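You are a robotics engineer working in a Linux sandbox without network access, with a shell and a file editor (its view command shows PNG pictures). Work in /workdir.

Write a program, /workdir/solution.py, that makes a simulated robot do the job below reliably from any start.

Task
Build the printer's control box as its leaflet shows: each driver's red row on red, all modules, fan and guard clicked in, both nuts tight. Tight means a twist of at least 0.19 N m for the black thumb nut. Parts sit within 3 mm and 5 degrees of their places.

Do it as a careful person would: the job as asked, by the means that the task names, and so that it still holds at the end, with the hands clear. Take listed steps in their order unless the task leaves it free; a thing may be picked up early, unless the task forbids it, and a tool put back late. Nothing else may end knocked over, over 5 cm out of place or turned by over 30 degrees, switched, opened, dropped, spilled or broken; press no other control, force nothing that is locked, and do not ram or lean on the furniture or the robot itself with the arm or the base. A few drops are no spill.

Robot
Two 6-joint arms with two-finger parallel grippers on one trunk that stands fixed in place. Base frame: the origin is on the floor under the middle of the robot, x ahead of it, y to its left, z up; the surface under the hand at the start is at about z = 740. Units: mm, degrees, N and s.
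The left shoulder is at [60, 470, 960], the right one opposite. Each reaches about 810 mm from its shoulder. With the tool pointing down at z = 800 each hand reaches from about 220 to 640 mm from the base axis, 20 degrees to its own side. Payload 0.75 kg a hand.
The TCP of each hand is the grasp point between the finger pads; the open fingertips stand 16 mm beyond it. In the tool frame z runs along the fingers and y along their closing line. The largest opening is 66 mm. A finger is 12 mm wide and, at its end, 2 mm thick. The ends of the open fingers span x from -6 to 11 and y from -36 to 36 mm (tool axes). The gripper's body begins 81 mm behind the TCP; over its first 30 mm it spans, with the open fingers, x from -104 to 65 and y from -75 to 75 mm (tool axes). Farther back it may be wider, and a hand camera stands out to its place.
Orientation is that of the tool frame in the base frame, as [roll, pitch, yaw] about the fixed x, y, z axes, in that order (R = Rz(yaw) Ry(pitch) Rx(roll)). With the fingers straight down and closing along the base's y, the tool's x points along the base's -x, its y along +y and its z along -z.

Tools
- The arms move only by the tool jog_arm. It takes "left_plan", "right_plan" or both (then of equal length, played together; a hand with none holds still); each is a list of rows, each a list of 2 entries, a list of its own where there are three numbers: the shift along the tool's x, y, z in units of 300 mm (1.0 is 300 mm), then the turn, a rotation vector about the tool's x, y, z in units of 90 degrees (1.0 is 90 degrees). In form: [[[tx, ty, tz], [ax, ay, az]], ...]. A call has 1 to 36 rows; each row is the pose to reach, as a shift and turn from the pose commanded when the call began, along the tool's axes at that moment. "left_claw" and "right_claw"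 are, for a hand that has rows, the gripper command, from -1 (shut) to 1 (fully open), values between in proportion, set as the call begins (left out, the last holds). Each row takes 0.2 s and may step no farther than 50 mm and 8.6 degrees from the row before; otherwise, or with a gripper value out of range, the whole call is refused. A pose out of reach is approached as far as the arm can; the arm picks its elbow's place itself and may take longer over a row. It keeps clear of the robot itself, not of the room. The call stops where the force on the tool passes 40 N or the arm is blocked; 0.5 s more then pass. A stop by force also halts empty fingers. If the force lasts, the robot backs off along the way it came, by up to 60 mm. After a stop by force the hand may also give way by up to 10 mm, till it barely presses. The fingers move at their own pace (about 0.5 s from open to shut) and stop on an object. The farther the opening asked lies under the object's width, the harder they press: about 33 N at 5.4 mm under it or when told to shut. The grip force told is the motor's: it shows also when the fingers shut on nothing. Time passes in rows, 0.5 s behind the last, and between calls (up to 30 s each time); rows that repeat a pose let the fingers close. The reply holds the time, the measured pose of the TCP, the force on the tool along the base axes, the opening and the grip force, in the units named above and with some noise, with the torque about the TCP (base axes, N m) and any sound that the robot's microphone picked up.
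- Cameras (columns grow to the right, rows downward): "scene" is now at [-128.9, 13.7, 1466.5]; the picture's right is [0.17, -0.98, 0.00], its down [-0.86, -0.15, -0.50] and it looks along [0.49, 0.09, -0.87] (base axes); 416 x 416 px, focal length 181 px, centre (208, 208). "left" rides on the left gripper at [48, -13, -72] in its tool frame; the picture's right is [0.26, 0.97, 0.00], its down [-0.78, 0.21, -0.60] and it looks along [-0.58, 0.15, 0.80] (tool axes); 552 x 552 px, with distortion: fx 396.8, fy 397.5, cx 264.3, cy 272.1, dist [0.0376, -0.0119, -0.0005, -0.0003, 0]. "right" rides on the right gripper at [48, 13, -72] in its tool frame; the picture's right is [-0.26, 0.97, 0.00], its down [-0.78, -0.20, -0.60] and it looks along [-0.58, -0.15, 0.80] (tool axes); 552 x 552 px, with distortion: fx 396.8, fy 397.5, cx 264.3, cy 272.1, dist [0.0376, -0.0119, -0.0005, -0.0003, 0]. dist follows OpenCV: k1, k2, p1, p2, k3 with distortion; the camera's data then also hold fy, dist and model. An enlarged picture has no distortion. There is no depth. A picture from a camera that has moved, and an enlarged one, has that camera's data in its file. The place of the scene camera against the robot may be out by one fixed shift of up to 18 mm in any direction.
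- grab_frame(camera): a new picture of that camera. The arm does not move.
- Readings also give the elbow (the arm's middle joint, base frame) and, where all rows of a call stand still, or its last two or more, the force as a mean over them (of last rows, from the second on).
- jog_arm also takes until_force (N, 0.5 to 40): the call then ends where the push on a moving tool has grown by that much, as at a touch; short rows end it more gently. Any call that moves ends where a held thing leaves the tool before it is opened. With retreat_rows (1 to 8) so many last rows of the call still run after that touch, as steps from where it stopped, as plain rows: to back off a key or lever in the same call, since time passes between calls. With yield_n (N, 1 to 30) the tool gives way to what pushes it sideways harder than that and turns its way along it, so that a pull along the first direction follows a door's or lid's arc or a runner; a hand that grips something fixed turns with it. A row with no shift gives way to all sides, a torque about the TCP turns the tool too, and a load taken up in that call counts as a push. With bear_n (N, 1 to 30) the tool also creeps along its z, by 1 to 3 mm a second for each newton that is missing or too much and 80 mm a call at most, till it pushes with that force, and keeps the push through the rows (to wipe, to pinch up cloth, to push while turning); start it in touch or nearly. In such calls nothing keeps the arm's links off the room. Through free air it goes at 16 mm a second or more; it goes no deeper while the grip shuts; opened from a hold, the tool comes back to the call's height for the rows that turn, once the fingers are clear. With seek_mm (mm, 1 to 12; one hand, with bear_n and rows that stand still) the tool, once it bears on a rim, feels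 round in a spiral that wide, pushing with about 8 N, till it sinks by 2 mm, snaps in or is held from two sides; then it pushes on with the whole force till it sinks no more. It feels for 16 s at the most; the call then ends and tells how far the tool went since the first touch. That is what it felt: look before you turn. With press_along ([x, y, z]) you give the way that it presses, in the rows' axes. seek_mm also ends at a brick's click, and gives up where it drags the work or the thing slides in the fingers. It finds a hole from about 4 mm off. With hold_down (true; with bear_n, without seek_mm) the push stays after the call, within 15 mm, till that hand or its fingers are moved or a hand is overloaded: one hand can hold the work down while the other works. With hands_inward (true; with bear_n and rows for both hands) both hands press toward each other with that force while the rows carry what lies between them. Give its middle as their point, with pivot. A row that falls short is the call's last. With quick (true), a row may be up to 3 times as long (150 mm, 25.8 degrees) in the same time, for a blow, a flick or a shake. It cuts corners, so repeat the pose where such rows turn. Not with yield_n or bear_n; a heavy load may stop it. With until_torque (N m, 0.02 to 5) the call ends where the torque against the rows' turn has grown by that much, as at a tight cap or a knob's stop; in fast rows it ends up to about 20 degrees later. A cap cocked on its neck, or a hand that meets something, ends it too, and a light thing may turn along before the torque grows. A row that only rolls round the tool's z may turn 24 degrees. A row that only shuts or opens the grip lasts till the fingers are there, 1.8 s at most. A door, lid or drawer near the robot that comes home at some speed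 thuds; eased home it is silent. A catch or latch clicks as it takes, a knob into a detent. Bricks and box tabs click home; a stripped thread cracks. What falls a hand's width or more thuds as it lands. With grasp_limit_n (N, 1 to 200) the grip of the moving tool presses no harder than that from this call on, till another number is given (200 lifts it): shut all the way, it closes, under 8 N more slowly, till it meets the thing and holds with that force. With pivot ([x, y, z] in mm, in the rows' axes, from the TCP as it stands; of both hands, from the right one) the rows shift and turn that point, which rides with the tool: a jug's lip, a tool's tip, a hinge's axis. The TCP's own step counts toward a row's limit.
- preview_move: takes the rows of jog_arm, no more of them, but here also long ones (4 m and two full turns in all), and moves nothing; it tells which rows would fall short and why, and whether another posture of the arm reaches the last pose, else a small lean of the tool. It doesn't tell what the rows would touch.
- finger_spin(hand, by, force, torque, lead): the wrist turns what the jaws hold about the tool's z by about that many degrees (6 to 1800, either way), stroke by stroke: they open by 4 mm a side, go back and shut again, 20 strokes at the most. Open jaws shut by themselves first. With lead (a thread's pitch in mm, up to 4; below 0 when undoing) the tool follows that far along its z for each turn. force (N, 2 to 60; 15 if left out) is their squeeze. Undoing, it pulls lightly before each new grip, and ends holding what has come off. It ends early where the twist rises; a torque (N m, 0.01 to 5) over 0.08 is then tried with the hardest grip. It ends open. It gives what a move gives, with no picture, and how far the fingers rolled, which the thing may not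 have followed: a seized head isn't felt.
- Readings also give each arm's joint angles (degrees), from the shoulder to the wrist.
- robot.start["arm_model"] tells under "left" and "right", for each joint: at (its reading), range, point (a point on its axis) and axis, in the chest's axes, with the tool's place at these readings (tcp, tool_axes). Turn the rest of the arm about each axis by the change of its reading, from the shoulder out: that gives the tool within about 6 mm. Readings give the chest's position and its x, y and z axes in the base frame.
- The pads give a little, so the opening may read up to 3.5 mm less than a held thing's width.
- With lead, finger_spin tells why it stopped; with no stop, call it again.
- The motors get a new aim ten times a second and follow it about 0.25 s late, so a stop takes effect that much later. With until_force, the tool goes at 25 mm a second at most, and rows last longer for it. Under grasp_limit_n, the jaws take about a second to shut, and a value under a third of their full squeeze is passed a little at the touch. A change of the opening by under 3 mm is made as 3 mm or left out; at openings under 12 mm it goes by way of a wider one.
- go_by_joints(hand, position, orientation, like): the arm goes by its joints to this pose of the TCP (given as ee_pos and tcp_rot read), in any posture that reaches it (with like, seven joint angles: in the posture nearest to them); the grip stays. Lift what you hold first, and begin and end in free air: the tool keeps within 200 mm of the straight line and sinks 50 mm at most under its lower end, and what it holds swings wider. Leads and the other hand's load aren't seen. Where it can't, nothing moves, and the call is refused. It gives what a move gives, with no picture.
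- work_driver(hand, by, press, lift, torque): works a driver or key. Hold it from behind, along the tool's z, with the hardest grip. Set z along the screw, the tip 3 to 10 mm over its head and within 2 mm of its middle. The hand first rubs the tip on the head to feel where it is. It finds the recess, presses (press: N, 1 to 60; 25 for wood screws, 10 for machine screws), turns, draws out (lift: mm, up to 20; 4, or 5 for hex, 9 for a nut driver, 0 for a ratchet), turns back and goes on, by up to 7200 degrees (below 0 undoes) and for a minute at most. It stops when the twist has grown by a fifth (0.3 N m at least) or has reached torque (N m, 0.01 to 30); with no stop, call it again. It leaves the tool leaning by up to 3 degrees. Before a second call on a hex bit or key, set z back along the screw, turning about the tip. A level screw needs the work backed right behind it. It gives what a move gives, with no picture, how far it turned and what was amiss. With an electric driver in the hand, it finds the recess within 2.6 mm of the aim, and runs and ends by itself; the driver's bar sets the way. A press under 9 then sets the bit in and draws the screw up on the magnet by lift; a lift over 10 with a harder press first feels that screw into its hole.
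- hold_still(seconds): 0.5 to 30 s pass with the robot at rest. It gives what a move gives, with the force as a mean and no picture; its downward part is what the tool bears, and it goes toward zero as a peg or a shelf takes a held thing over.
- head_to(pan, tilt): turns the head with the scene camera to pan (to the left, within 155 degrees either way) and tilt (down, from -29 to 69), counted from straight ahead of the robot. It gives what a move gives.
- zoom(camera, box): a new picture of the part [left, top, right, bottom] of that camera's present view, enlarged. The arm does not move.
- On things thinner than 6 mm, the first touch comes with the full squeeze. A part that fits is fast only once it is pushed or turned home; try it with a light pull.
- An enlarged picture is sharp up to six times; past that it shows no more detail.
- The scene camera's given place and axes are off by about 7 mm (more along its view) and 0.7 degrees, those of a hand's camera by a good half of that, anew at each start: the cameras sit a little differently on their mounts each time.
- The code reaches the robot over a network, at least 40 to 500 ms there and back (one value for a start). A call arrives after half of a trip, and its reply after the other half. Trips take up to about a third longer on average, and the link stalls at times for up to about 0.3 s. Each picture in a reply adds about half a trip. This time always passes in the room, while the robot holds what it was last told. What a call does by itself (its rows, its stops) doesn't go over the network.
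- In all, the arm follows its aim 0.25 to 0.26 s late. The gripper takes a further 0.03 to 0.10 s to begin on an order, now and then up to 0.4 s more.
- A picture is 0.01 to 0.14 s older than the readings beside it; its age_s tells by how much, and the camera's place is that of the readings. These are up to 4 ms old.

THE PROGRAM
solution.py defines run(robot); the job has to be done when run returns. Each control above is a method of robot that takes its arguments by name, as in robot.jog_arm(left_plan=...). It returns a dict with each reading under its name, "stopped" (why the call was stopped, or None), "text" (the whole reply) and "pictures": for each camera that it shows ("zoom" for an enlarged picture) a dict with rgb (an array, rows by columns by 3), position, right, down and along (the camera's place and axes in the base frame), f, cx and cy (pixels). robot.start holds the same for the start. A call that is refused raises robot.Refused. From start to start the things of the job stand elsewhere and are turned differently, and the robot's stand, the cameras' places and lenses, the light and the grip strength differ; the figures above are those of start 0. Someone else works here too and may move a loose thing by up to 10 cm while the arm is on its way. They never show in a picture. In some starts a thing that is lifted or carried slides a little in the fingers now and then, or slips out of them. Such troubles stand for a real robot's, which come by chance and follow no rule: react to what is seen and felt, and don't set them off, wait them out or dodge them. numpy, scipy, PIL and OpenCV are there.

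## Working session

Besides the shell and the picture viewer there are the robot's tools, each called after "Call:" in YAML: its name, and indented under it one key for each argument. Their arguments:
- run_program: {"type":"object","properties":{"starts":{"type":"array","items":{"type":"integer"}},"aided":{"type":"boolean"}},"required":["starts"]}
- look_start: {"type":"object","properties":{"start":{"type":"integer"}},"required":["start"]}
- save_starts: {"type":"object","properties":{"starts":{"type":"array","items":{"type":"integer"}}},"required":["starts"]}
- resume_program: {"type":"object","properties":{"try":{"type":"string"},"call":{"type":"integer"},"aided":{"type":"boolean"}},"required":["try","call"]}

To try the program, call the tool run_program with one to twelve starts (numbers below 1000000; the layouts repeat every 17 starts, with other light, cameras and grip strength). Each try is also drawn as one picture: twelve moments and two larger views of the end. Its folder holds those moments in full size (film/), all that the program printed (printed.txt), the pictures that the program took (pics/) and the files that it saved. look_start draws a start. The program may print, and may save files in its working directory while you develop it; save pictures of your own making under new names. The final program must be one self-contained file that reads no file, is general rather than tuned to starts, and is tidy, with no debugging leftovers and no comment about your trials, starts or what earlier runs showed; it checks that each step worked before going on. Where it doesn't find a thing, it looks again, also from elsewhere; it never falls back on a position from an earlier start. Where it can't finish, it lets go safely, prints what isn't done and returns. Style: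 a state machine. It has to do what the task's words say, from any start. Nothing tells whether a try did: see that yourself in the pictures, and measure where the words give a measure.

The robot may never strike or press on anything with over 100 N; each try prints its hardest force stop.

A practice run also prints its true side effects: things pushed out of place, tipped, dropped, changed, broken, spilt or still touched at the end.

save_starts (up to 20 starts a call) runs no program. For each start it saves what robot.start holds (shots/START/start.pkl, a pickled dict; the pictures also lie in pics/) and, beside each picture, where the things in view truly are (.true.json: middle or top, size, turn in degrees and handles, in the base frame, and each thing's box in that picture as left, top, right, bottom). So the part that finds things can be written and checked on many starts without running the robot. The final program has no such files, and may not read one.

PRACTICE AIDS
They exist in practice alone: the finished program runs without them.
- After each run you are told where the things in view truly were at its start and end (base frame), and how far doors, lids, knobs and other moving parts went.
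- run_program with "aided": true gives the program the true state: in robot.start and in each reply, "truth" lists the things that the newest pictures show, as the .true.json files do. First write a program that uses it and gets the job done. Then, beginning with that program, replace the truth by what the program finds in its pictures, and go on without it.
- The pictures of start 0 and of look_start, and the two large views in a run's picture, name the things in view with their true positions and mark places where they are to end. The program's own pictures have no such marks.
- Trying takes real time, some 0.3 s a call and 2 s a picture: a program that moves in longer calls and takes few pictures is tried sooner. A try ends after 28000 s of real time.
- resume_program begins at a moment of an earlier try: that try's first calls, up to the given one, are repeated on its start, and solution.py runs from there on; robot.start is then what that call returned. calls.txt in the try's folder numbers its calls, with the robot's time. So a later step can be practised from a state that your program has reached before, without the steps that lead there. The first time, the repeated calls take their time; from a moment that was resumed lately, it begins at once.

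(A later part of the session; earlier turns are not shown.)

```bash
cd /workdir; cat src/f_arm.py src/g_survey.py
```

```text
# ---------------------------------------------------------------- the arms

JOINTS = [0, 1, 3, 4, 5, 6]
STRETCH, REACH, FOREARM, HAND_LENGTH = 606.0, 600.0, 300.0, 200.0
# The elbow's place, out and up from the shoulder, a little before the shoulder meets its stop.
LOWEST_ELBOW = (299.5, 62.0)
TIP = np.array([TIP_X, 0.0, TIP_Z])
# How far the joints' zeros, the arm's foot and the fingers may lie from where they are read.
DOUBTS = np.r_[1.5, 1, 1, 3, 3, 3, 6, 6, 2, 0.3, 0.3, 2, 1, 2, 0.3, 0.3, 0.3]
# The joints' springs, in N m for a degree.
SPRINGS = np.array([2.0, 6.0, 10.0, 0.8, 1.8, 0.5])


class Trouble(Exception):
    """Something went other than planned."""


class Hopeless(Exception):
    """The job cannot be finished."""


def tool_axes(yaw, tilt=0.0):
    """The tool pointing down, leaning by tilt toward the compass direction yaw."""
    return rot((0, 0, yaw)) @ rot((0, -tilt, 0)) @ np.diag([-1.0, 1.0, -1.0])


class Linkage:
    """The joints of one arm, as their readings place the tool."""

    def __init__(self, model, chest):
        self.points = np.array(model['point'])[JOINTS] + chest
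        self.axes = unit(np.array(model['axis'])[JOINTS])
        self.zero = np.array(model['at'])[JOINTS]
        self.low, self.high = np.array(model['range'])[JOINTS].T
        self.tool = pose(model['tcp'] + chest, Rotation.from_matrix(np.transpose(model['tool_axes'])).as_matrix())

    def chain(self, q):
        """The tool's pose, and a point on each joint's axis with the axis."""
        T, points, axes = np.eye(4), [], []
        for point, axis, R in zip(self.points, self.axes, rot(self.axes * (q - self.zero)[:, None])):
            points.append(T[:3, :3] @ point + T[:3, 3])
            axes.append(T[:3, :3] @ axis)
            T = T @ pose(point - R @ point, R)
        return T @ self.tool, np.array(points), np.array(axes)

    def place(self, q):
        return self.chain(q)[0]

    def rates(self, q):
        """The tool's pose, and its step for a degree of each joint."""
        T, points, axes = self.chain(q)
        return T, np.vstack([np.cross(axes, T[:3, 3] - points).T * np.pi / 180, axes.T])

    def solve(self, target, q):
        for _ in range(30):
            T, J = self.rates(q)
            miss = between(T, target)
            if norm(miss) < 0.005:
                break
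            step = np.linalg.solve(J.T @ J + 1e-3 * np.eye(6), J.T @ miss)
            q = q + step * min(1.0, 25 / np.abs(step).max())
        return q


class Arm:
    """One arm with its camera.  Poses are those of the true tool, as far as the calibration knows it."""

    def __init__(self, robot, name):
        self.robot, self.name, self.side = robot, name, 1 if name == 'left' else -1
        self.linkage = Linkage(robot.start['arm_model'][name], np.array(robot.start['chest position']))
        self.shoulder, self.home = self.linkage.points[1], pose((220, 520 * self.side, 1080), tool_axes(0))
        self.errors, self.mount, self.clicked = np.zeros(len(DOUBTS)), MOUNTS[name], False
        self.read(robot.start)
        self.aim = self.linkage.place(self.q)

    def read(self, reply):
        name = self.name
        reading = pose(reply[name + '_ee_pos'], Rotation.from_euler('xyz', reply[name + '_tcp_rot'], degrees=True).as_matrix())
        self.q = self.linkage.solve(reading, np.array(reply[name + '_joint angles'])[JOINTS])
        self.gap, self.force = reply[name + '_finger_gap'], np.array(reply[name + '_force'])
        self.twist, self.reply = -reading[:3, 2] @ reply[name + '_torque'], reply

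    def ends(self, errors):
        """The corrections at the arm's foot and at its fingers."""
        return (nudged(pose(self.shoulder), np.r_[errors[6:11], 0]) @ pose(-self.shoulder), nudged(np.eye(4), errors[11:]))

    def true(self, q, errors):
        foot, fingers = self.ends(errors)
        return foot @ self.linkage.place(q + errors[:6]) @ fingers

    @property
    def tool(self):
        return self.true(self.q, self.errors)

    pose = tool

    def joints(self, target, near):
        foot, fingers = self.ends(self.errors)
        reading = inv(foot) @ target @ inv(fingers)
        wrist = apply(reading, (0, 0, -HAND_LENGTH)) - self.shoulder
        reading[:3, 3] -= unit(wrist) * max(norm(wrist) - REACH - 3, 0)
        return self.linkage.solve(reading, near + self.errors[:6]) - self.errors[:6]

    def spare(self, target):
        """How much farther out the wrist could go, with the tool at the target."""
        x, y, z = apply(target, (0, 0, -HAND_LENGTH)) - self.shoulder
        limit = LOWEST_ELBOW[0] + np.sqrt(max(FOREARM ** 2 - max(LOWEST_ELBOW[1] - z, 0) ** 2, 0))
        return min(limit, np.sqrt(max(REACH ** 2 - z ** 2, 0))) - np.hypot(x, y)

    def bend(self, target):
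        """How far the wrist is bent down from the line of the forearm, with the tool at the target."""
        wrist = apply(target, (0, 0, -HAND_LENGTH)) - self.shoulder
        forearm = np.arcsin(unit(wrist)[2]) - np.arccos(min(norm(wrist) / STRETCH, 1))
        return np.degrees(forearm - np.arctan2(target[2, 2], target[:3, 2] @ unit(wrist * (1, 1, 0))))

    def bearing(self, point):
        return np.degrees(np.arctan2(point[1] - self.shoulder[1], point[0] - self.shoulder[0]))

    def swivel(self, target):
        """How far the target is turned to the left from the arm's own plane."""
        return wrap(yaw_of(target @ pose(turn=tool_axes(0))) - self.bearing(target[:3, 3]))

    def posture(self, target):
        """The joints for the target, with the wrist bent downward and nothing wound up."""
        return self.joints(target, np.array([-self.side * self.bearing(target[:3, 3]), 30, 60, 0, 70, self.side * self.swivel(target)]))

    @property
    def wound(self):
        """How far the last joint is turned clockwise, as seen from behind."""
        return -self.side * self.q[5]

    def slack(self, q):
        """Gravity and friction keep each joint off its aim: the middle and half the width of that band."""
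        T, points, axes = self.linkage.chain(q)
        elbow, hand = (np.array([points[2], apply(T, (0, 0, -160))]) - self.shoulder) @ np.cross(axes[1], UP)
        load = 0.0076 * elbow + 0.012 * hand
        low = np.array([-0.2, -0.35 - 0.3 * load, -0.75, -0.15, -0.25, -0.2])
        high = np.array([0.2, 0.3 - 0.075 * load, 0.15, 0.15, 0.25, 0.2])
        return (high + low) / 2, (high - low) / 2

    def lean(self):
        """Where each joint's aim lies in its band, from -1 to 1."""
        middle, half = self.slack(self.q)
        return np.clip((self.linkage.solve(self.aim, self.q) - self.q - middle) / half, -1, 1)

    def anchor(self, lean):
        """Take the aim to lie at these places in the bands."""
        middle, half = self.slack(self.q)
        self.aim = self.linkage.place(self.q + middle + lean * half)

    def go_home(self):
        """Go out of the way by the joints, which also unwinds the wrist."""
        like = np.insert(self.posture(self.home), 2, 0).tolist()
        self.read(self.robot.go_by_joints(hand=self.name, position=self.home[:3, 3].tolist(), orientation=[180, 0, 180], like=like))
        self.anchor(0.0)

    def send(self, rows, aim, **options):
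        """Play rows that end at this aim."""
        self.read(self.robot.jog_arm(**{self.name + '_plan': rows}, **options))
        for sound in re.findall(r'\b(snap|click|pop)\b', self.reply['text']):
            self.clicked = sound != 'pop'
        stopped = self.reply['stopped']
        self.aim = self.linkage.place(self.q) if stopped else aim
        if stopped and 'torque grew' not in stopped:
            raise Trouble(f'the {self.name} arm was {stopped}')

    def jog(self, aims, claw=None):
        """Send the aims as rows."""
        path, last = [], self.aim
        for aim in aims:
            step = between(last, aim)
            count = int(max(norm(step[:3]) / 49, norm(step[3:]) / 8.4)) + 1
            path += [nudged(last, step * (k + 1) / count) for k in range(count)]
            last = aim
        options = {} if claw is None else {self.name + '_claw': float(np.clip(claw / 33 - 1, -1, 1))}
        for first in range(0, len(path), 36):
            steps = [inv(self.aim) @ aim for aim in path[first:first + 36]]
            self.send([[(step[:3, 3] / 300).tolist(), (rotvec(step) / 90).tolist()] for step in steps], self.aim @ steps[-1], **options)

    def claw(self, gap):
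        self.jog([self.aim] * 2, gap)

    def move(self, *targets, pace=40.0, claw=None, free=True):
        """Go through the targets along straight lines, at about pace mm a row; free means that nothing is touched."""
        start, q, lean, aims = self.tool, self.q, self.lean(), []
        for target in targets:
            step, before = between(start, target), q
            swing = self.posture(target) - before if norm(step[3:]) > 20 else np.zeros(6)
            count = int(1.3 * max(norm(step[:3]), 6 * norm(step[3:]), 6 * np.abs(swing).max()) / pace) + 2
            for time in np.arange(1, count + 1) / count:
                share = time * time * (3 - 2 * time)
                T = nudged(start, step * share)
                if swing.any():
                    T[:3, :3] = self.true(before + swing * share, self.errors)[:3, :3]
                last, q = q, self.joints(T, q)
                lean = np.clip(lean + (q - last) / 0.15, -1, 1)
                middle, half = self.slack(q)
                aims.append(self.linkage.place(q + middle + lean * half))
            aims.append(aims[-1])
            start = target
        self.jog(aims, claw)
        if free:
            self.anchor(np.where((self.q - before) * lean > 0.7, lean, self.lean()))

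    def slide(self, step, pace=6.0):
        """Shift the aim without a turn: joints that keep their direction then follow it exactly."""
        count = int(norm(step) / pace) + 1
        self.jog([shift(*step * min(k / count, 1)) @ self.aim for k in range(1, count + 2)])

    def slant(self, target, height, drop=0.0):
        """A pose over the target, from which no joint has to turn back on the way to it and drop mm farther down."""
        wrist = apply(target, (0, 0, -HAND_LENGTH)) - self.shoulder
        out, span = unit(wrist * (1, 1, 0)), norm(wrist)
        rise, bend = wrist[2] / span, np.sqrt(max(STRETCH ** 2 - span ** 2, 0)) / span
        outside = np.clip(0.5 * bend - rise, 0, 0.36) if drop > 9 and rise > 0.09 else -0.3 - max(rise, 0.06)
        return shift(*height * UP + min(height, 36) * (0.32 * self.side * np.cross(UP, out) + outside * out)) @ target

    def miss(self, target, point):
        return apply(target, point) - apply(self.tool, point)

    def hover(self, target, drop=0.0):
        self.move(self.slant(target, 38, drop), self.slant(target, 22, drop), pace=20)

    def close_in(self, target, point, drop=0.0):
        """Come down the slant till a point of the tool is where the target has it.  Gives the miss sideways."""
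        short = shift(*(self.slant(target, 1, drop) - target)[:2, 3]) @ target
        for height in (11, 5, 1.8, 0):
            self.slide(self.miss(self.slant(short, height, drop), point))
        return norm(self.miss(short, point)[:2])

    def wiggle(self, force, point, width, twist, rows=20, ramp=3):
        """Have the joints' springs push a point of the tool straight down, while waist and wrist stir it by width mm."""
        T, J = self.linkage.rates(self.q)
        middle, half = self.slack(self.q)
        sink = J[2] + np.radians(np.cross(J[3:].T, T[:3, :3] @ point)[:, 2])
        push = between(self.aim, self.linkage.place(self.q + middle + half * (0, 1, 0, 0, 0, 0) - force * np.degrees(sink) / 1000 / SPRINGS))
        swing = half + np.r_[width / np.linalg.norm(J[:3, :5], axis=0).clip(1), twist]
        outward = unit((T[:2, 3] - self.shoulder[:2]) @ J[:2, 3:5])
        steps = []
        for k in range(1, rows + 1):
            stir = np.r_[np.sin(0.9 * k), 0, 0, outward * np.cos(0.9 * k), np.sin(1.3 * k)] * np.clip(min((k - 2) / 8, (rows - k) / 3), 0, 1)
            steps.append(push * min(k / ramp, 1) + J @ (swing * stir))
        self.jog([nudged(self.aim, step) for step in steps])

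    def roll(self, angle, pace, lead=0.0, **options):
        """Turn the last joint, clockwise as seen from behind, and advance by lead.  Tells whether it got all the way."""
        count = int(abs(angle) / pace) + 1
        shares = np.minimum(np.arange(1, count + 3) / count, 1).tolist()
        self.send([[[0, 0, lead / 300 * share], [0, 0, angle / 90 * share]] for share in shares], self.aim @ flat(0, 0, lead, angle), **options)
        return not self.reply['stopped']

    def rest(self, claw=None, lean=0.0):
        """Take the strain out of the joints, so that the hand stays put.  With lean up to 1 it tends downward."""
        middle, half = self.slack(self.q)
        step = between(self.aim, self.linkage.place(self.q + middle + half * (0, lean, 0, 0, 0, 0)))
        self.jog([nudged(self.aim, step * share) for share in (0.5, 1)], claw)

    def shot(self):
        return self.robot.zoom(camera=self.name, box=[0, 0, 552, 552])['pictures']['zoom']

    def picture(self):
        reply = self.robot.zoom(camera=self.name, box=[0, 0, 552, 552])
        if self.name + '_ee_pos' in reply:
            self.read(reply)
        pic = Picture(reply['pictures']['zoom'], self.tool @ self.mount)
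        hide_fingers(pic, self.tool, self.gap)
        return pic

    def vantage(self, target, *points):
        """A pose well over the target, drawn back till the camera has the points in view."""
        T = self.slant(target, 70)
        back = unit(T[:3, 0] * (1, 1, 0))
        return shift(*back * max(apply(inv(T), points)[:, 0].max() - 10, 0) / (back @ T[:3, 0])) @ T

    def viewpoint(self, point, heading, tilt, distance):
        """The pose from which the camera has the point just ahead of the fingertips."""
        R = tool_axes(heading, tilt)
        sight = unit(np.array([TIP_X + 16, 0, TIP_Z]) - self.mount[:3, 3])
        return pose(point - R @ (self.mount[:3, 3] + distance * sight), R)


def calibrate(arms, sightings):
    """Fit the arms' errors and the things' places to the sightings: (arm, joints, thing, its pose in the tool frame)."""
    things = list(dict.fromkeys(thing for _, _, thing, _ in sightings))
    count = len(DOUBTS) * len(arms)

    def unpack(x):
        places = {thing: thing.pose @ flat(a, b, 0, yaw) for thing, (a, b, yaw) in zip(things, x[count:].reshape(-1, 3))}
        return dict(zip(arms, x[:count].reshape(len(arms), -1))), places

    def misfit(x):
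        errors, places = unpack(x)
        misses = [between(places[thing], arm.true(q, errors[arm]) @ seen) / (0.5, 0.5, 0.5, 0.25, 0.25, 0.15)
                  for arm, q, thing, seen in sightings]
        return np.r_[np.ravel(misses), x / np.r_[np.tile(DOUBTS, len(arms)), np.tile((8, 8, 2), len(things))]]

    start = np.r_[np.ravel([arm.errors for arm in arms]), np.zeros(3 * len(things))]
    errors, places = unpack(least_squares(misfit, start, loss='soft_l1', xtol=1e-3, max_nfev=10).x)
    for arm in arms:
        arm.errors = errors[arm]
    return places


# ---------------------------------------------------------------- the table as the head camera sees it

NEAR, FAR, RIGHT, LEFT = 190.0, 730.0, -350.0, 480.0


def camera_pose(data):
    axes = np.column_stack([data['right'], data['down'], data['along']])
    return pose(data['position'], Rotation.from_matrix(axes).as_matrix())


def top_view(pics):
    """The pictures of one camera as a single one that looks straight down, with a pixel for each mm of table."""
    x, y, z = pics[0].at[:3, 3]
    size = 960
    data = {'f': z - TABLE, 'cx': LEFT + 60 - y, 'cy': FAR + 190 - x, 'rgb': np.zeros((size, size, 3), np.uint8)}
    at = pose((x, y, z), [[0, -1, 0], [-1, 0, 0], [0, 0, -1]])
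    rows, columns = np.mgrid[:size, :size]
    ground = at[:3, 3] + data['f'] * Picture(data, at).rays(np.c_[columns.ravel(), rows.ravel()])
    total, count = np.zeros((size, size, 3), 'f4'), np.zeros((size, size, 1), 'f4')
    for pic in pics:
        where = pic.project(np.eye(4), ground).reshape(size, size, 2).astype('f4')
        weight = np.maximum(np.minimum(where - 1, pic.size - 2 - where).min(2, keepdims=True), 0) ** 2
        total += weight * cv2.remap(pic.rgb, where, None, cv2.INTER_CUBIC)
        count += weight
    view = Picture(dict(data, rgb=(total / (count + 1e-6)).astype(np.uint8)), at)
    view.clear = (count[..., 0] > 0).astype(np.uint8)
    return view


def colour_match(pic, things):
    """How well the hue and the brightness of the first thing agree with the picture, from 0 to 1."""
    box = np.clip(pic.outline(*things[0]), 0, pic.size)
    pixels = np.stack(np.meshgrid(np.linspace(box[0], box[2], 30), np.linspace(box[1], box[3], 30)), 2).reshape(-1, 2)
    pixels = pixels[pic.shows(pixels)]
    _, colour, index = pic.trace(things, pixels)
    if (index == 0).sum() < 10:
        return 0.0
    seen = pic.rgb[pixels[:, 1].round().astype(int), pixels[:, 0].round().astype(int)]
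    ratio = np.log(seen[index == 0].mean(0) + 20) - np.log(colour[index == 0].mean(0) + 20)
    return float(np.exp(-0.5 * (((ratio - ratio.mean()) ** 2).sum() / 0.3 ** 2 + (ratio.mean() + 0.25) ** 2 / 0.5 ** 2)))


def search(view, shape, attitudes):
    """The best place for the shape in the top view, in any of the attitudes (poses over the origin), and its merit."""
    level = (500, 500, 0.1, 0.1, 0.1, 30)
    found = []
    for x in np.linspace(NEAR, FAR, 5)[1::2]:
        for y in np.linspace(RIGHT, LEFT, 7)[1::2]:
            for attitude in attitudes:
                found.append(slide_match(view, [(shape, shift(x, y) @ attitude)], level, 140, detail=40))
    best, tried = (None, 0.0), []
    for T, _ in sorted(found, key=lambda entry: -entry[1]):
        if len(tried) >= 6 or any(norm(between(T, other) / (15, 15, 1, 20, 20, 20)) < 1 for other in tried):
            continue
        tried.append(T)
        T, _ = slide_match(view, [(shape, T)], level, 15, np.arange(-9, 10, 3))
        T, share, _ = edge_fit([view], [(shape, T)], (T, (10, 10, 0.1, 0.1, 0.1, 10)), (4, 2))
        _, likeness = slide_match(view, [(shape, T)], level, 1)
        merit = (share * max(likeness, 0) * colour_match(view, [(shape, T)])) ** (1 / 3)
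        if merit > best[1]:
            best = (T, merit)
    return best
```

```bash
cd /workdir; cat src/a_geom.py src/b_shape.py src/c_models.py
```

```text
"""Builds the printer's control box, step by step as its leaflet shows.

Every part has a small 3-D model.  The head camera finds the parts roughly, the
hand cameras fit the models' edges to measure them against the fingers, and the
arms close the remaining gap by looking and moving in turn.  Lengths are in mm
and angles in degrees.  A pose is a 4 x 4 matrix.  A part's own x runs to the
right and its y away from the builder, as in the leaflet.
"""
import collections
import copy
import itertools
import re

import cv2
import numpy as np
from scipy.optimize import least_squares
from scipy.spatial.transform import Rotation

TABLE = 740.0
UP = np.array([0.0, 0.0, 1.0])


# ---------------------------------------------------------------- geometry

def pose(position=(0, 0, 0), turn=None):
    T = np.eye(4)
    T[:3, 3] = position
    if turn is not None:
        T[:3, :3] = turn
    return T


def shift(x=0.0, y=0.0, z=0.0):
    return pose((x, y, z))


def rot(vector):
    return Rotation.from_rotvec(np.asarray(vector, float), degrees=True).as_matrix()


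def rotvec(R):
    return Rotation.from_matrix(R[:3, :3]).as_rotvec(degrees=True)


def spin(angle):
    return pose(turn=rot((0, 0, angle)))


def flat(x, y, z, yaw):
    return pose((x, y, z), rot((0, 0, yaw)))


def inv(T):
    return pose(-T[:3, :3].T @ T[:3, 3], T[:3, :3].T)


def apply(T, points):
    return np.asarray(points, float) @ T[:3, :3].T + T[:3, 3]


def yaw_of(T):
    return np.degrees(np.arctan2(T[1, 0] - T[0, 1], T[0, 0] + T[1, 1]))


def tilt_of(T):
    return np.degrees(np.arccos(np.clip(T[2, 2], -1, 1)))


def wrap(angle, period=360.0):
    return (angle + period / 2) % period - period / 2


def unit(v):
    v = np.asarray(v, float)
    return v / np.maximum(np.linalg.norm(v, axis=-1, keepdims=True), 1e-9)


def norm(v):
    return float(np.linalg.norm(v))


def nudged(T, step):
    """T shifted by step[:3] and turned about its origin by step[3:], in the outer axes."""
    return pose(T[:3, 3] + step[:3], rot(step[3:]) @ T[:3, :3])


def between(A, B):
    """The step for which nudged(A, step) is B."""
    return np.r_[B[:3, 3] - A[:3, 3], rotvec(B[:3, :3] @ A[:3, :3].T)]


# ---------------------------------------------------------------- solids

class Shape:
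    """A rigid thing made of coloured boxes and upright cylinders.

    A rough solid's edges hold only from that far away.  Where there are variants, one of them is the exact shape.
    """

    def __init__(self, variants=()):
        self.solids, self.variants = [], variants

    def box(self, x, y, width, depth, bottom, top, colour, rough=0):
        self.solids.append((x, y, (bottom + top) / 2, width / 2, depth / 2, (top - bottom) / 2, 0, rough, *colour))
        return self

    def disc(self, x, y, diameter, bottom, top, colour, rough=0):
        self.solids.append((x, y, (bottom + top) / 2, diameter / 2, diameter / 2, (top - bottom) / 2, 1, rough, *colour))
        return self

    def frame(self, x, y, width, depth, wall, bottom, top, colour):
        for side in (-1, 1):
            self.box(x + side * (width - wall) / 2, y, wall, depth, bottom, top, colour)
            self.box(x, y + side * (depth - wall) / 2, width - 2 * wall, wall, bottom, top, colour)
        return self

    def add(self, other, offset=(0, 0, 0)):
        self.solids += [(*np.add(s[:3], offset), *s[3:]) for s in other.solids]
        return self

    def corners(self):
        """The eight corners of the box round each solid."""
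        S = np.array(self.solids)
        return S[:, None, :3] + S[:, None, 3:6] * (2 * np.indices((2, 2, 2)).reshape(3, -1).T - 1)

    def distance(self, points):
        """How far each point lies from the nearest solid."""
        S = np.array(self.solids, 'f4')
        offset = np.abs(points.astype('f4')[:, None] - S[:, :3])
        outside = np.maximum(offset - S[:, 3:6], 0) ** 2
        radial = np.maximum(np.hypot(offset[..., 0], offset[..., 1]) - S[:, 3], 0) ** 2
        return np.sqrt((np.where(S[:, 6] > 0, radial, outside[..., 0] + outside[..., 1]) + outside[..., 2]).min(1))

    def cast(self, origin, rays):
        """Nearest hit of each ray: its distance in ray lengths, and the colour seen there."""
        S = np.array(self.solids)
        depth = np.full(len(rays), np.inf)
        colour = np.zeros((len(rays), 3))
        rays = np.where(np.abs(rays) < 1e-9, 1e-9, rays)
        length = np.linalg.norm(rays, axis=1)
        to_middle = S[:, :3] - origin
        reach = np.sqrt(np.maximum((to_middle ** 2).sum(1) - (S[:, 3:6] ** 2).sum(1), 0))
        inside = reach == 0
        along = to_middle.astype('f4') @ (rays / length[:, None]).T.astype('f4')
        k, n = np.nonzero((along > reach[:, None] - 0.01) | inside[:, None])
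        o, d, half = -to_middle[k], rays[n], S[k, 3:6]
        near = (-np.sign(d) * half - o) / d
        far = (np.sign(d) * half - o) / d
        round_ = np.nonzero(S[k, 6])[0]
        if len(round_):
            a = (d[round_, :2] ** 2).sum(1)
            b = (d[round_, :2] * o[round_, :2]).sum(1)
            root = b * b - a * ((o[round_, :2] ** 2).sum(1) - half[round_, 0] ** 2)
            gap = np.where(root > 0, np.sqrt(np.abs(root)), -1e9)
            near[round_, 0] = near[round_, 1] = (-b - gap) / a
            far[round_, 0] = far[round_, 1] = (-b + gap) / a
        enter = np.maximum(np.maximum(near[:, 0], near[:, 1]), near[:, 2])
        leave = np.minimum(np.minimum(far[:, 0], far[:, 1]), far[:, 2])
        hit = np.nonzero((enter < leave) & (enter > 0))[0]
        hit = hit[np.argsort(-enter[hit], kind='stable')]
        shade = np.where(near[hit, 2] >= enter[hit], 1.0, np.where(near[hit, 0] >= enter[hit], 0.62, 0.58))
        depth[n[hit]] = enter[hit]
        colour[n[hit]] = S[k[hit], 8:] * shade[:, None]
        return depth, colour

    def edge_points(self, origin, spacing):
        """Points on the edges that face origin, with their directions; spacing is an angle in radians."""
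        S = np.array(self.solids)
        S = S[S[:, 7] < norm(origin)]
        starts, ends = [], []
        B = S[S[:, 6] == 0]
        for axis in range(3):
            i, j = (axis + 1) % 3, (axis + 2) % 3
            for si in (-1, 1):
                for sj in (-1, 1):
                    corner = np.zeros(3)
                    corner[[axis, i, j]] = -1, si, sj
                    a = B[:, :3] + B[:, 3:6] * corner
                    facing = (si * (origin[i] - a[:, i]) > 0) | (sj * (origin[j] - a[:, j]) > 0)
                    if i == 2 or j == 2:
                        facing &= (B[:, 5] > 0.05) | (corner[2] > 0)
                    corner[axis] = 1
                    starts.append(a[facing])
                    ends.append((B[:, :3] + B[:, 3:6] * corner)[facing])
        points, ways = [], []
        for x, y, z, radius, _, height in S[S[:, 6] == 1, :6]:
            toward = origin[:2] - (x, y)
            count = int(np.clip(6.3 * radius / (spacing * norm(origin - (x, y, z))), 8, 120))
            angle = np.arange(count) * 2 * np.pi / count
            ring = np.c_[np.cos(angle), np.sin(angle), np.zeros(count)]
            for level in (z + height, z - height)[:1 + (height > 0.05)]:
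                points.append((x, y, level) + radius * ring)
                ways.append(np.cross(UP, ring))
            if norm(toward) > 1.05 * radius:
                for side in (-1, 1):
                    a = np.arctan2(toward[1], toward[0]) + side * np.arccos(radius / norm(toward))
                    rim = np.array([[x + radius * np.cos(a), y + radius * np.sin(a), z]])
                    starts.append(rim - height * UP)
                    ends.append(rim + height * UP)
        a, b = np.vstack(starts), np.vstack(ends)
        seen = np.linalg.norm(unit(a - origin) - unit(b - origin), axis=1)
        count = np.minimum((seen / spacing + 0.35).astype(int), 150)
        index = np.repeat(np.arange(len(a)), count)
        share = (np.arange(len(index)) - np.repeat(np.cumsum(count) - count, count) + 0.5) / count[index]
        points.append(a[index] + (b - a)[index] * share[:, None])
        ways.append(unit(b - a)[index])
        return np.vstack(points), np.vstack(ways)


# ---------------------------------------------------------------- the parts

WOOD, GREY, WHITE, STEEL = (160, 125, 88), (165, 160, 152), (220, 216, 208), (175, 178, 188)
RED, GREEN, BLUE, YELLOW = (200, 40, 42), (65, 160, 75), (35, 75, 165), (220, 170, 25)
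ORANGE, PURPLE, TEAL, GOLD = (222, 115, 42), (105, 62, 160), (45, 125, 120), (205, 145, 35)
BLACK, HOLE, BRASS, LACQUER = (45, 45, 48), (30, 25, 20), (215, 175, 70), (65, 125, 90)

STUD_X, STUD_TOP = 80.0, 70.0
PLATE_TOP, BOARD_TOP, BOARD_THICKNESS, REST_TOP = 6.0, 19.6, 1.6, 14.0
HOOD_FOOT, HOOD_ROOF, COLLAR_TOP = 7.5, 55.7, 64.0
HOLDER_TOP, STRIP_TOP = 8.0, 6.0
SLEEVE_LENGTH, NUT_HEIGHT, FAN_HEIGHT, GUARD_HEIGHT = 40.0, 14.0, 20.0, 9.6
THREAD, PITCH = 6.0, 1.0


def plate_shape():
    shape = Shape().box(0, 0, 204, 148, 0, PLATE_TOP, STEEL)
    for x in (-STUD_X, STUD_X):
        for y, width in ((-53, 6.8), (0, 12), (53, 6.8)):
            shape.disc(x, y, width, PLATE_TOP, BOARD_TOP - BOARD_THICKNESS, BRASS)
        shape.disc(x, 0, 5.6, BOARD_TOP - BOARD_THICKNESS, STUD_TOP - 1, (100, 98, 95))
        shape.disc(x, 0, 4.1, STUD_TOP - 1, STUD_TOP, WHITE)
    return shape


def hood_shape():
    shape = Shape().box(0, 0, 200, 144, 0, HOOD_ROOF, ORANGE).frame(0, 0, 45.4, 45.4, 2.3, HOOD_ROOF, COLLAR_TOP, ORANGE)
    for x, width in ((-STUD_X, 7.3), (0, 31.7), (STUD_X, 7.3)):
        shape.disc(x, 0, width, HOOD_ROOF, HOOD_ROOF + 0.02, HOLE)
    for k in range(-5, 6):
        shape.box(14 * k, -72, 2.7, 0.04, 17, 41, (60, 35, 15))
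    return shape


def driver_shape():
    shape = Shape().box(0, 0, 17.5, 22.4, 2.47, 4.09, WHITE).box(0, 0, 11.96, 14.8, 4.09, 6.8, BLUE)
    for side, colour in ((-1, RED), (1, BLACK)):
        shape.box(6.4 * side, 0, 4.3, 22.35, 0, 2.47, colour).box(7.46 * side, 0, 2.58, 22.1, 4.09, 4.29, colour)
    for x in (-5.4, -1.8, 1.8, 5.4):
        shape.box(x, 0, 1.17, 14.8, 6.8, 15.85, BLUE)
    return shape


def sink_shape():
    shape = Shape().box(0, 0, 21.96, 21.9, 0, 3, GOLD)
    for x in np.linspace(-10.39, 10.39, 7):
        shape.box(x, 0, 1.18, 21.9, 3, 14, GOLD)
    return shape


def terminal_shape():
    shape = Shape().box(0, 0, 20.74, 12.83, 0, 14.36, GREEN)
    for x in (-7.5, -2.5, 2.5, 7.5):
        shape.disc(x, 0.2, 3.58, 14.36, 14.38, STEEL).box(x, -6.415, 3.05, 0.04, 5.1, 9.17, HOLE)
    return shape


def fuse_shape(colour):
    return Shape().box(0, 0, 18.7, 4.65, 0, 10.93, colour).box(0, 0, 19.3, 5.9, 10.93, 12.43, colour)


def guard_shape():
    top, gap = GUARD_HEIGHT, (90, 75, 60)
    shape = Shape().box(0, 0, 45, 45, 0, top, WHITE).box(0, 0, 37, 37, top, top + 0.01, gap)
    for k, width in enumerate((34.5, 23.4, 12.3)):
        shape.disc(0, 0, width, top, top + 0.02 + 0.02 * k, WHITE).disc(0, 0, width - 4.4, top, top + 0.03 + 0.02 * k, gap)
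    return shape.box(0, 0, 37, 2.2, top, top + 0.09, WHITE).box(0, 0, 2.2, 37, top, top + 0.09, WHITE)


def fan_shape():
    top = FAN_HEIGHT
    return Shape().box(0, 0, 40, 40, 0, top, (50, 50, 54)).disc(0, 0, 37.5, top, top + 0.02, (20, 20, 20)).disc(0, 0, 16, top, top + 0.04, WHITE)


def sleeve_shape():
    return Shape().disc(0, 0, 13.5, 0, SLEEVE_LENGTH, TEAL).disc(0, 0, 6.7, SLEEVE_LENGTH, SLEEVE_LENGTH + 0.02, (15, 40, 38))


def nut_shape():
    top, brass = NUT_HEIGHT, (170, 125, 45)
    lobed = [Shape().disc(0, 0, 23.1, 0, top, BLACK).disc(0, 0, 9.75, top, top + 0.02, brass) for _ in range(6)]
    for k in range(72):
        lobed[k % 6].disc(*rot((0, 0, 5 * k))[:2, 0] * 10.2, 5, 0, top, BLACK)
    return Shape(lobed).disc(0, 0, 25, 0, top, BLACK, rough=400).disc(0, 0, 9.7, top, top + 0.02, brass).disc(0, 0, 6.6, top, top + 0.04, HOLE)


class Module:
    """A plug-in module.  Its origin lies where its body meets the socket's rim."""

    def __init__(self, name, shape, slot, place, socket, colour, rest, floor, width):
        self.name, self.shape, self.socket, self.colour = name, shape, socket, colour
        self.in_holder = np.array([(slot % 4 - 1.5) * 40, (1 - slot // 4) * 46, rest])
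        self.on_board = np.array([*place, socket[2]])
        self.floor, self.width = floor, width


DRIVER = driver_shape()
RADIO = Shape().box(0, 0, 24.46, 15.47, 0, 10.7, PURPLE).box(0, 0, 15.36, 11.7, 10.7, 10.72, WHITE)
MODULES = [Module(f'driver {k + 1}', DRIVER, slot, (29 * (k - 2), 42.1), (4.5, 22.6, 7.8), RED, 16.6, 6.2, 14.8)
           for k, slot in enumerate((0, 1, 2, 3, 7))] + [
    Module('heater relay', Shape().box(0, 0, 18.62, 15.06, 0, 14.2, ORANGE), 6, (42, 0), (19.3, 15.35, 6.9), ORANGE, 15.57, 2, 15.1),
    Module('heat sink', sink_shape(), 5, (0, 0), (21.3, 21.3, 4.85), BLACK, 12.96, 2, 21.9),
    Module('radio module', RADIO, 4, (-42, 0), (23.3, 11.3, 6.85), PURPLE, 15.33, 1, 15.5),
    Module('yellow fuse', fuse_shape(YELLOW), 11, (61, -41.95), (19.9, 6.75, 8.85), YELLOW, 16.98, 2, 5.5),
    Module('red fuse', fuse_shape(RED), 10, (30, -41.95), (19.9, 6.75, 8.85), RED, 16.98, 2, 5.5),
    Module('left terminal block', terminal_shape(), 8, (-62, -41.95), (22.95, 13.3, 7.85), GREEN, 15.82, 2, 12.8),
    Module('right terminal block', terminal_shape(), 9, (-30, -41.95), (22.95, 13.3, 7.85), GREEN, 15.82, 2, 12.8)]
CAPACITOR = (1, -41.95)


def board_shape():
    """The main board; its origin lies in the middle of its upper face."""
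    shape = Shape().box(0, 0, 180, 124, -BOARD_THICKNESS, 0, LACQUER)
    shape.disc(*CAPACITOR, 15.9, 0, 22.1, BLACK).disc(*CAPACITOR, 12.1, 22.1, 22.12, WHITE)
    for x in (-79.2, 79.2):
        shape.disc(x, 0, 12, 0, 0.02, (215, 200, 130)).disc(x, 0, 6.6, 0, 0.04, HOLE)
    for module in MODULES:
        (x, y, top), (width, depth, _) = module.on_board, module.socket
        if module.shape is DRIVER:
            shape.frame(x - 6.4, y, width, depth, 1.45, 0, top, RED).frame(x + 6.4, y, width, depth, 1.45, 0, top, BLACK)
        else:
            shape.frame(x, y, width, depth, 2.3, 0, top, module.colour)
    return shape


def holder_shape():
    shape = Shape().box(0, 0, 166.7, 131.2, 0, HOLDER_TOP, GREY)
    for module in MODULES:
        x, y, top = module.in_holder
        for offset in (-6.4, 6.4) if module.shape is DRIVER else (0,):
            shape.box(x + offset, y, module.socket[0] + 0.7, module.socket[1] + 0.7, HOLDER_TOP, top, GREY)
    return shape


def strip_shape():
    return Shape().box(0, 0, 92.7, 33, 0, STRIP_TOP, GREY)


def stand_shape():
    """The front of the platform that the robot stands on."""
    return Shape().box(-40, 0, 400, 1300, 0, 95, BLACK, rough=np.inf)


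def rest_shape():
    """Room for the rest on which the main board waits."""
    return Shape().box(0, 0, 150, 110, 0, REST_TOP, WOOD, rough=np.inf)
```

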